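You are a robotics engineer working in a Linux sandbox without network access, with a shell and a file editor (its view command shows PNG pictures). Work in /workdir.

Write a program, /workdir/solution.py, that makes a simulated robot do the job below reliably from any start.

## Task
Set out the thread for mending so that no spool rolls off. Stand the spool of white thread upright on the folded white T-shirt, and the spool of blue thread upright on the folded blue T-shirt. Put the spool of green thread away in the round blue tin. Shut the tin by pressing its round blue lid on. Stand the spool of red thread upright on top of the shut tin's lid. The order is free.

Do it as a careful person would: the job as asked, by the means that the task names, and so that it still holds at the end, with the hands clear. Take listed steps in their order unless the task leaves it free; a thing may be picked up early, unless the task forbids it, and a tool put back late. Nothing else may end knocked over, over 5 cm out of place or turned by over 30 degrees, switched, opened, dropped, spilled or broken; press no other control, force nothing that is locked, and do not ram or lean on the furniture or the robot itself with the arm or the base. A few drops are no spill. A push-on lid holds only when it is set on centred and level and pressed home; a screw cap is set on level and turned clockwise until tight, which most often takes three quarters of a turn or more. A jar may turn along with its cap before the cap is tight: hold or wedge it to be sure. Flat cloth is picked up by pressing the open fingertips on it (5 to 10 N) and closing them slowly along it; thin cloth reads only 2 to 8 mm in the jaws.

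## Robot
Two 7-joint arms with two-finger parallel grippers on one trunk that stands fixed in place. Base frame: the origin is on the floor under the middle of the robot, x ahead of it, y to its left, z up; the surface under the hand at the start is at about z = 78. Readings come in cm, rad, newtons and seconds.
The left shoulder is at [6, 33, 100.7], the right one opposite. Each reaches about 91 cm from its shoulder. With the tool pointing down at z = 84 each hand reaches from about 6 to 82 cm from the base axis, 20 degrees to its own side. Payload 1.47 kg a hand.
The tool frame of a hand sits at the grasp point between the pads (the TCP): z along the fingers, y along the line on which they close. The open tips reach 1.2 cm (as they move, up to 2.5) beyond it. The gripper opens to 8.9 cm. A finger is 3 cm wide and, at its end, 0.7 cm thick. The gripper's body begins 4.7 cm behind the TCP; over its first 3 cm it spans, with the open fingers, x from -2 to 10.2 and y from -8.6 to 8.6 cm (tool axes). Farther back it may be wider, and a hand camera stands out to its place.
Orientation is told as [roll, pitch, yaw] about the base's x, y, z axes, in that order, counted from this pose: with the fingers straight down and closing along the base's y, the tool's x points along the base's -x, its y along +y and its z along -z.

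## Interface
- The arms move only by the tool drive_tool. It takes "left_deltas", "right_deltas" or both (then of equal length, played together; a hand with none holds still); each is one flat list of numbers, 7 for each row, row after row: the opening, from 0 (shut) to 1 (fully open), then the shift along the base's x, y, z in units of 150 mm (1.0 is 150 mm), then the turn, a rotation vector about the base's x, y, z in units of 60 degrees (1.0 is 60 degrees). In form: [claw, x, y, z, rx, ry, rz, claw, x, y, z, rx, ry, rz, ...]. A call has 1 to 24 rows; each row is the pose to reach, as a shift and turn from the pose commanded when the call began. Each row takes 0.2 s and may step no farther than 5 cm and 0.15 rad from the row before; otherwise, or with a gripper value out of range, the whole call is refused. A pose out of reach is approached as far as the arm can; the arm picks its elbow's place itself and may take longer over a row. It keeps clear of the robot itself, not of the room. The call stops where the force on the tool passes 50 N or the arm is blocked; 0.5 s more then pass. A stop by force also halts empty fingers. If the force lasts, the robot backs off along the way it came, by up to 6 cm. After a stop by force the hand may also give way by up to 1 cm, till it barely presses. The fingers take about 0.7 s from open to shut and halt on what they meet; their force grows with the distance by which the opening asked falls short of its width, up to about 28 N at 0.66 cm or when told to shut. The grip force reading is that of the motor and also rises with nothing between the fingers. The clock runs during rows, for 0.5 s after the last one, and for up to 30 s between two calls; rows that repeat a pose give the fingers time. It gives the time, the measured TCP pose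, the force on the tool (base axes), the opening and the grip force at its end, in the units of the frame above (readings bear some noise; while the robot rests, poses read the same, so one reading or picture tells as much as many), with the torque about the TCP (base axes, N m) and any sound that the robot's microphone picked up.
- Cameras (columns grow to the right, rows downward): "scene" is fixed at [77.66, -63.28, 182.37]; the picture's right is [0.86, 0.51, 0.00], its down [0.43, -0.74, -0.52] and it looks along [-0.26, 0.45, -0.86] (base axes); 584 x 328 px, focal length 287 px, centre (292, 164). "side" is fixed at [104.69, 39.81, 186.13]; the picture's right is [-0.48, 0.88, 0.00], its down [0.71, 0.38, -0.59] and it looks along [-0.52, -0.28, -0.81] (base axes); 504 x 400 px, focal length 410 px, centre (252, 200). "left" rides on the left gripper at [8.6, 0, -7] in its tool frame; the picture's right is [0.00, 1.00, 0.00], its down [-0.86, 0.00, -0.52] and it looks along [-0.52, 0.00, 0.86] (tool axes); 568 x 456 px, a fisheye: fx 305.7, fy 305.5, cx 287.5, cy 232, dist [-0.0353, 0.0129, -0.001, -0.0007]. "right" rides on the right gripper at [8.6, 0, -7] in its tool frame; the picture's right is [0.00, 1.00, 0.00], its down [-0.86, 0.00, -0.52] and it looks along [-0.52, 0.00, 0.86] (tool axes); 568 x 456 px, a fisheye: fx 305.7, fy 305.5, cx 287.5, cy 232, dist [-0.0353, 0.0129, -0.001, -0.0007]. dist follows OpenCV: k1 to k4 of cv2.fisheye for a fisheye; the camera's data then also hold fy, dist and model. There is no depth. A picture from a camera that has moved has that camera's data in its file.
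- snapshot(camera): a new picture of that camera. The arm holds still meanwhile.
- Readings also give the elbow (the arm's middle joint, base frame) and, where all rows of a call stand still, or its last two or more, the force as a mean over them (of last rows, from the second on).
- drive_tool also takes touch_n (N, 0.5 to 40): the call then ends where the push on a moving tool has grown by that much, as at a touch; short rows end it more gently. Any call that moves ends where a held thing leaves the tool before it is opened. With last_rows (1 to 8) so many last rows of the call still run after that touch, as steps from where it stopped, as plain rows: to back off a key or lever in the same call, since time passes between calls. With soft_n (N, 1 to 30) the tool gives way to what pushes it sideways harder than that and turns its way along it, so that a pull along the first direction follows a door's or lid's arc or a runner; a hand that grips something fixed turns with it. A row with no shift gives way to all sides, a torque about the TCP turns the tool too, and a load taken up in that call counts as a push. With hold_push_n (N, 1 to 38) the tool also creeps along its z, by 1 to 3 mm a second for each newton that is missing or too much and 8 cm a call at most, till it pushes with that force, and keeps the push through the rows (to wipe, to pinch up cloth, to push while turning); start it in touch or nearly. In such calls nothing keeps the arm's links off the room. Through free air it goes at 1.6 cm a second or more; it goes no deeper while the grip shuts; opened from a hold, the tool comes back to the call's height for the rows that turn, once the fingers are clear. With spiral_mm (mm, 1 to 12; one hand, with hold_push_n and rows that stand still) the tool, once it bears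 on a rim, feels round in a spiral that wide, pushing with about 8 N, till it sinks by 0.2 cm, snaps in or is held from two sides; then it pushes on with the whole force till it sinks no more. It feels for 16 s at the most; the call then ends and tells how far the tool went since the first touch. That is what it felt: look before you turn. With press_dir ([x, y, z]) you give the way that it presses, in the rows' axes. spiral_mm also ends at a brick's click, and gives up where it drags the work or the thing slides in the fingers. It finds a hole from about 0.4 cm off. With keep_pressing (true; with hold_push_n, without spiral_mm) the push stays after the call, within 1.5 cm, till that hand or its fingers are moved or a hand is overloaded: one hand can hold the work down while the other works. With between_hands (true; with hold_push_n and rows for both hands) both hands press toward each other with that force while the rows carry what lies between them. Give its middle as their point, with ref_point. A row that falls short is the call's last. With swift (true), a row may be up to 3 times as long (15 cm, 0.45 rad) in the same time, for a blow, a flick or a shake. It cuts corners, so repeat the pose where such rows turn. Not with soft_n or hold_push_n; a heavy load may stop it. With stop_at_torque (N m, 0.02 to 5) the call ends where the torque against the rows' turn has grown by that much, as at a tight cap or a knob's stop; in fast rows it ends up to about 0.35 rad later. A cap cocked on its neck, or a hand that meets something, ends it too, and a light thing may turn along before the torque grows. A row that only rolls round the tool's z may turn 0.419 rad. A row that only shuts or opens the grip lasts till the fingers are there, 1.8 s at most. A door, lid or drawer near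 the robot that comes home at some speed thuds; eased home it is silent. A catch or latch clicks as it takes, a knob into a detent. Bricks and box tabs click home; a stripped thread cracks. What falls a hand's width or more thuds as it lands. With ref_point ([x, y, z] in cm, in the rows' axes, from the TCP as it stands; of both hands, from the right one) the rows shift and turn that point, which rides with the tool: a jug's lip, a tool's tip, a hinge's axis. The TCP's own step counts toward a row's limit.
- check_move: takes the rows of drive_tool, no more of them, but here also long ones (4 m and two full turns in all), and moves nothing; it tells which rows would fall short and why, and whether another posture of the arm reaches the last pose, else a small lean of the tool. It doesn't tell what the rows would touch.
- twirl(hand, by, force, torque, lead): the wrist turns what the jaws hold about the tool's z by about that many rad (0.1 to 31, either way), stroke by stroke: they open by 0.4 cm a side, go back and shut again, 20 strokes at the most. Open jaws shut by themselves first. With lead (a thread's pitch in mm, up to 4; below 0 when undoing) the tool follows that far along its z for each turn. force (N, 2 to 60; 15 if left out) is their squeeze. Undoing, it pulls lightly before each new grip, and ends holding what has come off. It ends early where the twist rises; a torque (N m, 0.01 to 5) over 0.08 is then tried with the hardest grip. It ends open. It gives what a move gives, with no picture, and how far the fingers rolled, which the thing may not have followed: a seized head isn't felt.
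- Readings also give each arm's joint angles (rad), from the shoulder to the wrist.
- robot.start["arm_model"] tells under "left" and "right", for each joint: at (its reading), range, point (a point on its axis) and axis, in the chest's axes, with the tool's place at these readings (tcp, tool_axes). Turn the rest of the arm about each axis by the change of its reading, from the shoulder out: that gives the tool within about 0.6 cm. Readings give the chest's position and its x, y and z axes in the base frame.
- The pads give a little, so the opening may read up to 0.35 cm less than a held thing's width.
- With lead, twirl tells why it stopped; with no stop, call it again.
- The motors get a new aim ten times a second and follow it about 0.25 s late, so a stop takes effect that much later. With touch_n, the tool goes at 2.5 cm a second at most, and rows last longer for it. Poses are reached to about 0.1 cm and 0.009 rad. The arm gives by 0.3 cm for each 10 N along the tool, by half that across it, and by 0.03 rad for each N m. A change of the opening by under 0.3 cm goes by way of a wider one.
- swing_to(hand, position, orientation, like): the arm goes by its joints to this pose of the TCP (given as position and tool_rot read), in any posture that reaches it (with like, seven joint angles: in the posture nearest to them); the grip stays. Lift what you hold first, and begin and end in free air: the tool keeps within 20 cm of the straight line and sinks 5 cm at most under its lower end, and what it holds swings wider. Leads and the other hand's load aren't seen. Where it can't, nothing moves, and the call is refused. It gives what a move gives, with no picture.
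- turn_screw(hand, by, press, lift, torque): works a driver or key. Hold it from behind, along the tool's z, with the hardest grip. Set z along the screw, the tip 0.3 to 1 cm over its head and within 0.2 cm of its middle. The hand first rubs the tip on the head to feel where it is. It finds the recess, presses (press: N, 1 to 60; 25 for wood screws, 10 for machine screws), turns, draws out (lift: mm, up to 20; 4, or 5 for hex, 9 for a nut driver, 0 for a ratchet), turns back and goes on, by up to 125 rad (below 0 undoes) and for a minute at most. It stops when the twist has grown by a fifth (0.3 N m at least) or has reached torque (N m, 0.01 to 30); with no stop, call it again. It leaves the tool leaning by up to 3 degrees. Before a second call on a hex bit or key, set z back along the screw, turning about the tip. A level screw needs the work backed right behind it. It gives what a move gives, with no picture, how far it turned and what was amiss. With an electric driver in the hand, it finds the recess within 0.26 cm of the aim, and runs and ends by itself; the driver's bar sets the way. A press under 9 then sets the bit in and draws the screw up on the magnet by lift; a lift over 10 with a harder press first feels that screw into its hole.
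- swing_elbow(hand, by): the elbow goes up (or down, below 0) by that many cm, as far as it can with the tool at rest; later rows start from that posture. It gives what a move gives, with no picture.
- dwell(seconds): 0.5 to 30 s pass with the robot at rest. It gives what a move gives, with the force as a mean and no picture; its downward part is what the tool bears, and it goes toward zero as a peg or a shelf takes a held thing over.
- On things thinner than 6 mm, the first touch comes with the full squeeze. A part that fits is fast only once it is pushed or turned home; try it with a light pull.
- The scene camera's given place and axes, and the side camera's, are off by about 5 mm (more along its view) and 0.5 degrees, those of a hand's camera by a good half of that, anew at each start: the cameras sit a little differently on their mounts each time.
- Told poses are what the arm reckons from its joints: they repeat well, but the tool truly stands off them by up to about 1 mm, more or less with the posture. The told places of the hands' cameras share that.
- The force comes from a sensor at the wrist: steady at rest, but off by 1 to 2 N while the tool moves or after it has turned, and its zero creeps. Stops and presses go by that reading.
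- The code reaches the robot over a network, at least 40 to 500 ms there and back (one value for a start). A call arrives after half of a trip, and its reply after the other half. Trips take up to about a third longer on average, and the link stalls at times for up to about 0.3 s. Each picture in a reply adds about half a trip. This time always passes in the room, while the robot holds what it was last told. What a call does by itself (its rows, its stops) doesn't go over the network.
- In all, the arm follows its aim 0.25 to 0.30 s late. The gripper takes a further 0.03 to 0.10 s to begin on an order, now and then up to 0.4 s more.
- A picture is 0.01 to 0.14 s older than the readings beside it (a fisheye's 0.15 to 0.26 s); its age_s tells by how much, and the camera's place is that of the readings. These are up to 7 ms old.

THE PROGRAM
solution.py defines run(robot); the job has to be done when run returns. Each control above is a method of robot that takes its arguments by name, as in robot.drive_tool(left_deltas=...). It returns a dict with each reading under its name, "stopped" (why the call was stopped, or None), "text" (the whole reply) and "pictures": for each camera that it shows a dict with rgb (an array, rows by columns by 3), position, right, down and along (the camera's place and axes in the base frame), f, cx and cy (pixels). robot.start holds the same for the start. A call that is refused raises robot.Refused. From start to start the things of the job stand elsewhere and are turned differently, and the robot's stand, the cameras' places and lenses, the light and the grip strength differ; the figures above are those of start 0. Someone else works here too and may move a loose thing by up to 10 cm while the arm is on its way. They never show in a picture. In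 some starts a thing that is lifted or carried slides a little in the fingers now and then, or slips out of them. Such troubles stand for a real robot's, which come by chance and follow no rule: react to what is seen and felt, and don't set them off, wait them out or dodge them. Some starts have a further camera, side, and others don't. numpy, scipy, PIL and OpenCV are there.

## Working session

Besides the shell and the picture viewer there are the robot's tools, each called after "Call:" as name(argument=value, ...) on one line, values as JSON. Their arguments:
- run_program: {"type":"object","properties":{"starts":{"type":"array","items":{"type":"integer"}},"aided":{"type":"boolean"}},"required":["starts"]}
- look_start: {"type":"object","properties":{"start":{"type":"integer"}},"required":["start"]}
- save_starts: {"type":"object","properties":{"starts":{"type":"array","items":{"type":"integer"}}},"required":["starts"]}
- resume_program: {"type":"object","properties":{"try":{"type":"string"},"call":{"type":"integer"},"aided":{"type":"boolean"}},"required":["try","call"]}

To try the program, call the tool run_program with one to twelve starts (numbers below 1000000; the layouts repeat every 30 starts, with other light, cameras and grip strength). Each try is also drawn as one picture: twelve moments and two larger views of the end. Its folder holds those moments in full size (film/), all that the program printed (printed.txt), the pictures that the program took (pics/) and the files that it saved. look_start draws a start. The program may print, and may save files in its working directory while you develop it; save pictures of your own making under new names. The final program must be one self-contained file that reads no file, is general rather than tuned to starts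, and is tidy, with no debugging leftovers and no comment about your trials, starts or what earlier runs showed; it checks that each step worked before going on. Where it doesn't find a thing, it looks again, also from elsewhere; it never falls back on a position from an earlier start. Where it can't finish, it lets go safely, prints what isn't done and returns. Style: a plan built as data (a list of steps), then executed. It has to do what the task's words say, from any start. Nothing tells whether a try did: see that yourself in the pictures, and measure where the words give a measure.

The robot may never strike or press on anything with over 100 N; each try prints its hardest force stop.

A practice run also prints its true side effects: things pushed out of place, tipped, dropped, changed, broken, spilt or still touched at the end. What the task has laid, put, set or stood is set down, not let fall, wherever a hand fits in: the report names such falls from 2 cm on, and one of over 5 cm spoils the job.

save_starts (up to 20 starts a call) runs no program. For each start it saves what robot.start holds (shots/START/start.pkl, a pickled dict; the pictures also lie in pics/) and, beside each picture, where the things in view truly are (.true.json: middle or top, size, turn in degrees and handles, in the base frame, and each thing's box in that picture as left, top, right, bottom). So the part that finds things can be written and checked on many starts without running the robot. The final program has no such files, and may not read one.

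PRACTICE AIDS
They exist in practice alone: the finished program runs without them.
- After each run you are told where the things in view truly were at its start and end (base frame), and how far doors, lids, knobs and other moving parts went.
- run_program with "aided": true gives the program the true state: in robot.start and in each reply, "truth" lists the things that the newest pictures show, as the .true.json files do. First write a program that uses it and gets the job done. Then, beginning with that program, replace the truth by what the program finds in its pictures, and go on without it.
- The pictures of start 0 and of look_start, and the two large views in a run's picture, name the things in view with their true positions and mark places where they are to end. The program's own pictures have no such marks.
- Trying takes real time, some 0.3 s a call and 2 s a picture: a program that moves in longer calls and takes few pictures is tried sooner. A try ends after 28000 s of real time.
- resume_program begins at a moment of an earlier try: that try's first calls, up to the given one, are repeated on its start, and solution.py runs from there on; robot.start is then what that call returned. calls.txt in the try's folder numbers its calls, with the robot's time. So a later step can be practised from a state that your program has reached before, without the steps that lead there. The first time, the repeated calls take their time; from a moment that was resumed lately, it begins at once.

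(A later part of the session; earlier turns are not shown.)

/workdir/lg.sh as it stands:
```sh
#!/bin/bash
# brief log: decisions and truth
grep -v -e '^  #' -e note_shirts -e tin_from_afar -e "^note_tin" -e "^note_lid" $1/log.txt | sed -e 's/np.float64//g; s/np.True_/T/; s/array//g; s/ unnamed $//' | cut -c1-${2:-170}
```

Call:
run_program(starts=[12,13,14,15], aided=true)

```text
start 12: the program ran to its end; ended at 1090 s after 467 calls; force stops 0; side effects: thread spool tipped; thread spool on the floor; thread spool was dropped, not set down; picture: runs/013_start12/film.png
truly, at the start (base frame, cm): thread spool middle [39.3, 19.4, 80.1], turned -71.0 degrees; folded t-shirt middle [51.5, 41.0, 79.0], turned 0.0 degrees; thread spool middle [41.0, -12.3, 80.1], turned -59.0 degrees; folded t-shirt middle [51.0, -38.0, 79.0], turned 0.0 degrees; thread spool middle [42.1, 2.4, 80.1], turned 148.0 degrees; sewing tin middle [56.0, 12.5, 82.2], turned -90.0 degrees; thread spool middle [40.6, 9.2, 80.1], turned 79.0 degrees; lid middle [56.0, -9.5, 79.7], turned -90.0 degrees
truly, at the end (base frame, cm): thread spool middle [53.5, 10.2, 1.4], turned 155.0 degrees; folded t-shirt middle [51.5, 41.0, 79.0], turned 0.0 degrees; thread spool middle [50.0, -38.1, 82.2], turned -96.0 degrees; folded t-shirt middle [51.0, -38.0, 79.0], turned 0.0 degrees; thread spool middle [56.1, 12.4, 80.5], turned 175.0 degrees; sewing tin middle [56.1, 12.4, 82.2], turned -90.0 degrees; thread spool middle [59.8, 12.4, 89.1], turned 93.0 degrees; lid middle [56.1, 12.4, 86.8], turned -90.0 degrees
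truly, parts that move: iron's heat dial turns from 0 (shut) to 270 (open) degrees: 0 at the start, 0 to 0 on the way, 0 at the end; iron's steam burst button slides from 0 (shut) to 3 (open) mm: -0 at the start, -0 to -0 on the way, -0 at the end; iron's spray button slides from 0 (shut) to 3 (open) mm: -0 at the start, -0 to -0 on the way, -0 at the end; iron's steam slider slides from 0 (shut) to 8 (open) mm: 0 at the start, 0 to 0 on the way, 0 at the end; iron's filler flap turns from 0 (shut) to 100 (open) degrees: -0 at the start, -0 to -0 on the way, -0 at the end
T: stand the white spool on the white shirt: fake slip
T: stand the white spool on the white shirt: the white spool is nowhere to be seen
T: stand the white spool on the white shirt: the white spool doesn't keep its place
T: stand the white spool on the white shirt: the white spool is nowhere to be seen
T: stand the white spool on the white shirt: the white spool doesn't keep its place
T: stand the white spool on the white shirt: the white spool is nowhere to be seen
Not done: stand the white spool on the white shirt; see that the spools still stand

start 13: the program ran to its end; ended at 1116 s after 517 calls; force stops 0; side effects: thread spool was dropped, not set down; thread spool was let fall 11 cm into its place; picture: runs/013_start13/film.png
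truly, at the start (base frame, cm): thread spool middle [34.4, 0.7, 80.1], turned 36.0 degrees; folded t-shirt middle [46.5, 41.0, 79.0], turned 0.0 degrees; thread spool middle [34.9, -6.0, 80.1], turned -118.0 degrees; folded t-shirt middle [44.4, -49.7, 79.0], turned -175.0 degrees; thread spool middle [37.1, 16.7, 80.1], turned 158.0 degrees; sewing tin middle [51.0, 12.5, 82.2], turned -90.0 degrees; thread spool middle [35.5, 7.5, 80.1], turned -6.0 degrees; lid middle [51.0, -9.5, 79.7], turned -90.0 degrees
truly, at the end (base frame, cm): thread spool middle [46.6, 46.8, 82.2], turned 86.0 degrees; folded t-shirt middle [46.5, 41.0, 79.0], turned 0.0 degrees; thread spool middle [44.1, -49.0, 82.2], turned -178.0 degrees; folded t-shirt middle [44.4, -49.7, 79.0], turned -175.0 degrees; thread spool middle [44.6, 14.3, 80.5], turned -28.0 degrees; sewing tin middle [51.0, 12.5, 82.2], turned -90.0 degrees; thread spool middle [35.5, 7.5, 80.1], turned -6.0 degrees; lid middle [51.0, -9.5, 79.7], turned -90.0 degrees
truly, parts that move: iron's heat dial turns from 0 (shut) to 270 (open) degrees: 0 at the start, 0 to 0 on the way, 0 at the end; iron's steam burst button slides from 0 (shut) to 3 (open) mm: -0 at the start, -0 to -0 on the way, -0 at the end; iron's spray button slides from 0 (shut) to 3 (open) mm: -0 at the start, -0 to -0 on the way, -0 at the end; iron's steam slider slides from 0 (shut) to 8 (open) mm: 0 at the start, 0 to 0 on the way, 0 at the end; iron's filler flap turns from 0 (shut) to 100 (open) degrees: -0 at the start, -0 to -0 on the way, -0 at the end
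T: put the green spool in the tin: fake slip
T: put the green spool in the tin: the green spool is nowhere to be seen
T: stand the white spool on the white shirt: the right hand doesn't hold the white spool (any more)
T: stand the white spool on the white shirt: row 1 steps farther than a row can; nothing moved
T: put the green spool in the tin: the green spool is nowhere to be seen
T: put the green spool in the tin: the green spool is nowhere to be seen
T: stand the white spool on the white shirt: the right hand doesn't hold the white spool (any more)
T: stand the white spool on the white shirt: the white spool doesn't keep its place
T: stand the white spool on the white shirt: row 1 steps farther than a row can; nothing moved
T: stand the white spool on the white shirt: row 1 steps farther than a row can; nothing moved
T: put the green spool in the tin: the green spool is nowhere to be seen
T: put the green spool in the tin: the green spool is nowhere to be seen
Not done: stand the white spool on the white shirt; put the green spool in the tin; press the lid on the tin; stand the red spool on the shut tin's lid; see that the spoo

start 14: the program ran to its end; ended at 377 s after 207 calls; force stops 0; side effects: none; picture: runs/013_start14/film.png
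truly, at the start (base frame, cm): thread spool middle [40.8, 21.2, 80.1], turned -82.0 degrees; folded t-shirt middle [48.7, 49.8, 79.0], turned -174.0 degrees; thread spool middle [42.8, -15.5, 80.1], turned 22.0 degrees; folded t-shirt middle [51.0, -38.0, 79.0], turned 0.0 degrees; thread spool middle [43.1, 5.7, 80.1], turned -11.0 degrees; sewing tin middle [56.0, 12.5, 82.2], turned -90.0 degrees; thread spool middle [40.1, 10.3, 80.1], turned 95.0 degrees; lid middle [56.0, -9.5, 79.7], turned -90.0 degrees
truly, at the end (base frame, cm): thread spool middle [49.0, 49.4, 82.2], turned -42.0 degrees; folded t-shirt middle [48.7, 49.8, 79.0], turned -174.0 degrees; thread spool middle [50.2, -38.1, 82.2], turned -10.0 degrees; folded t-shirt middle [51.0, -38.0, 79.0], turned 0.0 degrees; thread spool middle [55.9, 12.3, 80.5], turned 177.0 degrees; sewing tin middle [56.2, 12.4, 82.2], turned -90.0 degrees; thread spool middle [59.9, 12.4, 89.1], turned 108.0 degrees; lid middle [56.2, 12.4, 86.8], turned -90.0 degrees
truly, parts that move: iron's heat dial turns from 0 (shut) to 270 (open) degrees: 0 at the start, 0 to 0 on the way, 0 at the end; iron's steam burst button slides from 0 (shut) to 3 (open) mm: -0 at the start, -0 to -0 on the way, -0 at the end; iron's spray button slides from 0 (shut) to 3 (open) mm: -0 at the start, -0 to -0 on the way, -0 at the end; iron's steam slider slides from 0 (shut) to 8 (open) mm: 0 at the start, 0 to 0 on the way, 0 at the end; iron's filler flap turns from 0 (shut) to 100 (open) degrees: -0 at the start, -0 to -0 on the way, -0 at the end
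T: stand the white spool on the white shirt: fake slip
T: put the green spool in the tin: fake slip
All done.

start 15: the program ran to its end; ended at 234 s after 120 calls; force stops 0; side effects: none; picture: runs/013_start15/film.png
truly, at the start (base frame, cm): thread spool middle [41.5, 2.8, 80.1], turned 29.0 degrees; folded t-shirt middle [51.5, 41.0, 79.0], turned 0.0 degrees; thread spool middle [40.1, -17.1, 80.1], turned 105.0 degrees; folded t-shirt middle [51.0, -38.0, 79.0], turned 0.0 degrees; thread spool middle [39.3, 10.4, 80.1], turned 28.0 degrees; sewing tin middle [56.0, 12.5, 82.2], turned -90.0 degrees; thread spool middle [41.5, -8.9, 80.1], turned -166.0 degrees; lid middle [56.0, -9.5, 79.7], turned -90.0 degrees
truly, at the end (base frame, cm): thread spool middle [51.9, 40.0, 82.2], turned 78.0 degrees; folded t-shirt middle [51.5, 41.0, 79.0], turned 0.0 degrees; thread spool middle [50.2, -38.2, 82.2], turned 135.0 degrees; folded t-shirt middle [51.0, -38.0, 79.0], turned 0.0 degrees; thread spool middle [56.0, 12.5, 80.5], turned 40.0 degrees; sewing tin middle [56.1, 12.5, 82.2], turned -90.0 degrees; thread spool middle [59.7, 12.5, 89.1], turned -137.0 degrees; lid middle [56.1, 12.5, 86.8], turned -90.0 degrees
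truly, parts that move: iron's heat dial turns from 0 (shut) to 270 (open) degrees: 0 at the start, 0 to 0 on the way, 0 at the end; iron's steam burst button slides from 0 (shut) to 3 (open) mm: -0 at the start, -0 to -0 on the way, -0 at the end; iron's spray button slides from 0 (shut) to 3 (open) mm: -0 at the start, -0 to -0 on the way, -0 at the end; iron's filler flap turns from 0 (shut) to 100 (open) degrees: -0 at the start, -0 to -0 on the way, -0 at the end
All done.
```

```bash
cd /workdir; sed -i 's/-e note_shirts /-e note_shirts -e tin_from_afar -e "^note_tin" -e "^note_lid" /' lg.sh; ./lg.sh runs/013_start12 140 | sed -n 2,40p | grep -v '^note_spools [0-9.]*s *$' | head -24; echo; ./lg.sh runs/013_start13 150 | grep -v '^note_spools [0-9.]*s *$' | awk '/FAKE/{f=1} f' | head -70
```

```text
note_spools 0.4s green[41.89  2.29 80.15]1.00 red[40.44  9.12 80.15]1.00 white[39.14 19.37 80.15]1.01 blue[ 40.96 -12.4   80.15]1.03
choose_move 0.4s ('left', ([39.14, 19.37, 82.35]), (0.65), 0.0, 6.0, T, ([52., 40., 80.]), True)
note_spools 0.1s red[40.49  9.18 80.15]1.09 white[39.24 19.39 80.15]1.08
note_spools 0.1s green[41.89  2.51 80.15]1.06 red[40.52  9.16 80.15]1.08 white[39.29 19.38 80.15]1.10
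    TRUE spool[39.3, 19.3, 80.2]/0
    TRUE spool[39.3, 19.3, 83.6]/0
    TRUE spool[40.9, 21.9, 85.2]/0
    TRUE spool[41.6, 22.2, 85.3]/20
FAKE SLIP white spool [40.89 22.01 87.32]
    TRUE spool[38.8, 16.6, 79.4]/90
    TRUE spool[53.3, 9.5, 2.2]/67
    TRUE spool[53.5, 10.2, 1.4]/90
Trouble while trying to stand the white spool on the white shirt: fake slip
note_spools 3.5s green[41.93  2.28 80.15]1.01 red[40.43  9.02 80.15]1.01 blue[ 41.03 -12.37  80.15]1.04 unnamed [43.74  4.57 79.4 ][-0.61 -0
note_spools 0.6s red[40.5   9.16 80.15]1.05 unnamed [43.74  4.57 79.4 ][-0.61 -0.61  0.52]0.83
note_spools 0.5s green[42.08  2.37 80.15]1.04 red[40.62  9.25 80.15]1.08 blue[ 40.88 -12.39  80.15]1.06 unnamed [43.74  4.57 79.4 ][-0.61 -0
note_spools 0.6s red[40.51  9.21 80.15]1.09 green[42.02  2.34 80.15]1.06 unnamed [43.74  4.57 79.4 ][-0.61 -0.61  0.52]0.83
note_spools 0.6s  unnamed [43.74  4.57 79.4 ][-0.61 -0.61  0.52]0.83
note_spools 0.6s  unnamed [43.74  4.57 79.4 ][-0.61 -0.61  0.52]0.83
note_spools 0.5s  unnamed [43.74  4.57 79.4 ][-0.61 -0.61  0.52]0.83
note_spools 0.7s green[42.12  2.32 80.15]1.02 red[40.56  9.08 80.15]1.08 blue[ 40.94 -12.42  80.15]1.08 unnamed [43.74  4.57 79.4 ][-0.61 -0
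note_spools 0.9s  unnamed [43.74  4.57 79.4 ][-0.61 -0.61  0.52]0.83
note_spools 0.7s  unnamed [43.74  4.57 79.4 ][-0.61 -0.61  0.52]0.83
note_spools 0.5s  unnamed [43.74  4.57 79.4 ][-0.61 -0.61  0.52]0.83

FAKE SLIP green spool [43.03 14.54 92.49]
    TRUE spool[44.6, 14.3, 80.5]/0
Trouble while trying to put the green spool in the tin: fake slip
note_spools 3.5s blue[ 43.71 -48.92  82.15]0.97 red[35.46  7.27 80.15]1.00
note_spools 0.5s red[35.53  7.51 80.15]1.06
note_spools 0.7s red[35.45  7.53 80.15]1.05
note_spools 0.5s red[35.47  7.47 80.15]1.06
note_spools 0.6s white[45.76 39.72 82.15]0.78
note_spools 0.5s white[46.05 39.96 82.15]0.70
note_spools 0.8s white[46.18 39.67 82.15]0.80
note_spools 0.6s white[45.73 40.17 82.15]0.72
note_spools 0.6s blue[ 43.92 -48.65  82.15]1.08
note_spools 0.8s white[ 66.07 -27.83  79.4 ][-0.94  0.06 -0.33]0.76
note_spools 0.5s blue[ 44.13 -48.96  82.15]1.07
note_spools 0.6s blue[ 44.2  -49.01  82.15]1.08
Trouble while trying to put the green spool in the tin: the green spool is nowhere to be seen
note_spools 4.1s white[ 64.96 -27.58  79.4 ][ 0.04  1.   -0.01]0.57 blue[ 43.69 -48.9   82.15]0.97 red[35.32  7.52 80.15]1.01
choose_move 0.2s ('right', ([ 65.04, -25.88,  81.15]), (1.71), -0.55, 6.0, True, ([ 38., -20.,  78.]), False)
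note_spools 0.6s white[ 66.1 -27.9  79.4][-0.94  0.05 -0.34]0.75
choose_move 0.2s ('right', ([ 66.1 , -27.9 ,  80.75]), (4.85), 0.0, 7.5, False, ([ 38., -20.,  78.]), False)
note_spools 0.6s white[ 66.74 -28.61  79.4 ][-1.   -0.01  0.03]0.72
choose_move 0.1s ('right', ([ 66.74, -28.61,  80.75]), (4.78), 0.0, 7.5, False, ([ 38., -20.,  78.]), False)
note_spools 0.6s white[ 66.81 -28.8   79.4 ][-0.99 -0.    0.11]0.70
note_spools 0.5s white[ 66.72 -29.28  79.4 ][ 0.99 -0.08 -0.13]0.76
Trouble while trying to stand the white spool on the white shirt: the right hand doesn't hold the white spool (any more)
note_spools 4.0s blue[ 43.73 -48.8   82.15]0.96 red[35.57  7.27 80.15]1.01
note_spools 0.6s white[ 73.8  -18.89  79.4 ][-0.86  0.16 -0.49]0.75
choose_move 0.1s ('right', ([ 73.72, -19.32,  81.08]), (5.11), -0.3, 7.5, False, ([ 38., -20.,  78.]), False)
Trouble while trying to stand the white spool on the white shirt: row 1 steps farther than a row can; nothing moved
note_spools 4.6s blue[ 43.84 -48.98  82.15]0.96 red[35.32  7.49 80.15]1.00
note_spools 0.4s white[46.06 39.97 82.15]0.69
choose_move 0.3s ('left', ([46.06, 39.97, 82.95]), (0.65), 0.0, 6.0, T, ([46., 40., 80.]), True)
note_spools 0.5s white[46.08 39.98 82.15]0.70
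note_spools 0.4s white[45.93 39.9  82.15]0.76
    TRUE spool[46.0, 40.0, 82.2]/0
    TRUE spool[46.0, 40.0, 82.1]/0
note_spools 0.4s white[45.96 39.93 82.15]0.71
note_spools 3.9s blue[ 43.72 -48.89  82.15]0.97 red[35.37  7.59 80.15]1.00
note_spools 0.5s white[46.04 39.91 82.15]0.70
note_spools 0.6s white[45.63 39.66 82.15]0.83
note_spools 0.5s white[45.95 39.94 82.15]0.74
note_spools 0.6s white[46.2  39.67 82.15]0.81
note_spools 0.6s red[35.46  7.49 80.15]1.05
note_spools 0.5s red[35.45  7.45 80.15]1.07
note_spools 0.6s blue[ 43.92 -48.76  82.15]1.07
note_spools 0.7s white[ 66.14 -27.83  79.4 ][-0.94  0.04 -0.34]0.78
note_spools 0.6s blue[ 44.14 -48.97  82.15]1.08
note_spools 0.7s blue[ 44.1  -48.98  82.15]1.07
Trouble while trying to put the green spool in the tin: the green spool is nowhere to be seen
note_spools 3.5s white[ 65.11 -27.57  79.4 ][ 0.02  1.   -0.01]0.57 blue[ 43.71 -48.84  82.15]0.96 red[35.34  7.53 80.15]1.01
choose_move 0.1s ('right', ([ 65.14, -25.87,  81.15]), (1.68), -0.55, 6.0, True, ([ 38., -20.,  78.]), False)
note_spools 0.5s blue[ 43.87 -48.61  82.15]1.09
note_spools 0.5s blue[ 44.25 -48.96  82.15]1.07
note_spools 0.5s blue[ 44.16 -49.01  82.15]1.07
note_spools 0.5s red[35.46  7.45 80.15]1.08
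note_spools 0.6s red[35.5   7.48 80.15]1.04
note_spools 0.6s white[46.15 39.73 82.15]0.78
choose_move 0.3s ('left', ([46.15, 39.73, 82.95]), (0.65), 0.0, 6.0, T, ([46., 40., 80.]), True)
note_spools 0.4s white[46.01 40.03 82.15]0.68
note_spools 0.1s white[45.81 39.8  82.15]0.84
note_spools 0.6s white[45.86 39.75 82.15]0.70
note_spools 3.4s blue[ 43.69 -48.85  82.15]0.97 red[35.52  7.27 80.15]1.00
    TRUE spool[46.4, 45.2, 82.2]/0
    TRUE spool[46.4, 45.3, 82.2]/0
note_spools 0.5s white[46.08 41.85 82.15]0.75
    TRUE spool[46.6, 46.8, 82.2]/0
note_spools 0.6s white[46.48 46.8  82.15]0.68
note_spools 0.6s white[46.64 46.38 82.15]0.88
note_spools 0.6s white[46.56 46.86 82.15]0.79
note_spools 0.6s red[35.51  7.5  80.15]1.04
```

```bash
cd /workdir && cat build.sh && wc -l src/*.py && cat src/a_head.py
```

```text
#!/bin/bash
cd /workdir; cat src/a_head.py src/b_see.py src/c_move.py src/d_job.py > solution.py
[ "$1" = dbg ] && cat src/z_debug.py >> solution.py
[ -n "$2" ] && cat src/$2.py >> solution.py
[ -n "$3" ] && echo "$3" >> solution.py
python3 -c "import ast;ast.parse(open('solution.py').read())"; wc -l solution.py
   98 src/a_head.py
  542 src/b_see.py
  191 src/c_move.py
  563 src/d_job.py
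   49 src/x_probe.py
   19 src/y_slip.py
   82 src/z_debug.py
 1544 total
"""Sets out four spools of thread: two on folded shirts, one in a tin, one on the shut tin.

PLAN lists the steps. Before each one both hand cameras survey the table; a step that goes wrong is
taken up again from what is then seen. Lengths are in cm, angles in rad and forces in N, in the
robot's base frame unless named otherwise.
"""
from collections import Counter
from dataclasses import dataclass
from functools import cache, cached_property
from itertools import product
from operator import itemgetter
from typing import Callable, NamedTuple

import cv2
import numpy as np
from scipy import ndimage
from scipy.spatial.transform import Rotation

TABLE_Z = 78.0
WORK_AREA = ((22.0, 86.0), (-72.0, 72.0))
SPOOL_RADIUS, SPOOL_HEIGHT, THREAD_RADIUS, FLANGE_HEIGHT = 1.4, 4.3, 1.2, 0.35
SHIRT_SIZE, SHIRT_Z = (28.0, 33.0), TABLE_Z + 2.0
TIN_RADIUS, TIN_FLOOR_Z, RIM_Z = 9.6, TABLE_Z + 0.4, TABLE_Z + 8.5
LID_RADIUS, LID_HEIGHT, LID_DOME, KNOB_RADIUS, KNOB_HEIGHT = 9.82, 1.65, 0.2, 1.1, 1.75
LOOSE_LID_Z, SHUT_LID_Z, LID_WEIGHT = TABLE_Z + LID_HEIGHT, RIM_Z + 0.25, 1.2
COLOURS = {"white", "blue", "green", "red"}

UP = np.array([0.0, 0.0, 1.0])
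TOOL_DOWN = np.diag([-1.0, 1.0, -1.0])
FULL_WIDTH, FINGER_WIDTH, FINGER_THICKNESS = 8.9, 3.0, 0.8
ARM_LENGTH, WRIST_LENGTH, WRIST_OFFSET, ARM_GIVE = 64.7, 24.7, 7.6, 0.04
EASY_REACH, SAFE_Z, RELEASE_GAP = 62.0, 97.0, 2.6

# How far the last joint may be wound, counted from the direction in which the arm points.
LEAST_TURN, SIDEWAYS_TURN, MOST_TURN = 0.65, 1.6, 5.6
HANDY_TURNS = LEAST_TURN + np.arange(24) * np.pi / 24

# Leans that lengthen the reach, and the one at which a lying spool is taken to be stood up.
REACHING_LEANS, RAISING_LEAN = (0.0, -0.12, -0.24, -0.34), -0.55

# High spots and yaws of the left hand; the right hand's are mirrored.
PARK, ASIDE = ((36.0, 24.0, 113.0), 0.1), ((30.0, 44.0, 110.0), 0.8)
OTHER_OUTLOOKS = [((46.0, 4.0, 110.0), 0.1), ((46.0, 40.0, 112.0), 0.85)]

MOST_ROUNDS, MOST_TROUBLES = 36, 6


class Trouble(Exception):
    """A step went otherwise than planned; it is taken up again after a fresh look."""


def unit(v):
    return v / np.maximum(np.linalg.norm(v, axis=-1, keepdims=True), 1e-9)


def wrapped(angle, period=2 * np.pi):
    return (angle + period / 2) % period - period / 2


def at_height(xy, z):
    return np.array([xy[0], xy[1], z], float)


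def apart(a, b):
    """The level distance between places."""
    return np.linalg.norm(np.asarray(a)[..., :2] - np.asarray(b)[..., :2], axis=-1)


def spokes(count):
    """Level unit vectors spread evenly round a circle."""
    angles = 2 * np.pi * np.arange(count) / count
    return np.stack([np.cos(angles), np.sin(angles), np.zeros(count)], -1)


def raster(cell, around=None, radius=0.0):
    """Places on the table in a square raster, over the whole work area or round one place."""
    spans = WORK_AREA if around is None else [(c - radius, c + radius) for c in around[:2]]
    x, y = np.meshgrid(*(np.arange(a, b, cell) for a, b in spans), indexing="ij")
    return np.dstack([x, y, np.full(x.shape, TABLE_Z)])


def inset(corners, places):
    """How far places lie inside a convex polygon whose corners run anticlockwise."""
    sides = unit(np.roll(corners, -1, axis=0) - corners)
    offsets = np.asarray(places)[..., None, :2] - corners
    return (sides[:, 0] * offsets[..., 1] - sides[:, 1] * offsets[..., 0]).min(-1)


def tip_reach(width):
    """How far the fingertips stand beyond the TCP at this opening."""
    return 2.45 - 1.35 * (width / FULL_WIDTH) ** 3


def tool_rotation(yaw, lean):
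    """The tool turned by yaw and leaning about its closing line; a lean below 0 lowers the camera's side."""
    return Rotation.from_euler("xyz", [0.0, lean, yaw]).as_matrix() @ TOOL_DOWN
```

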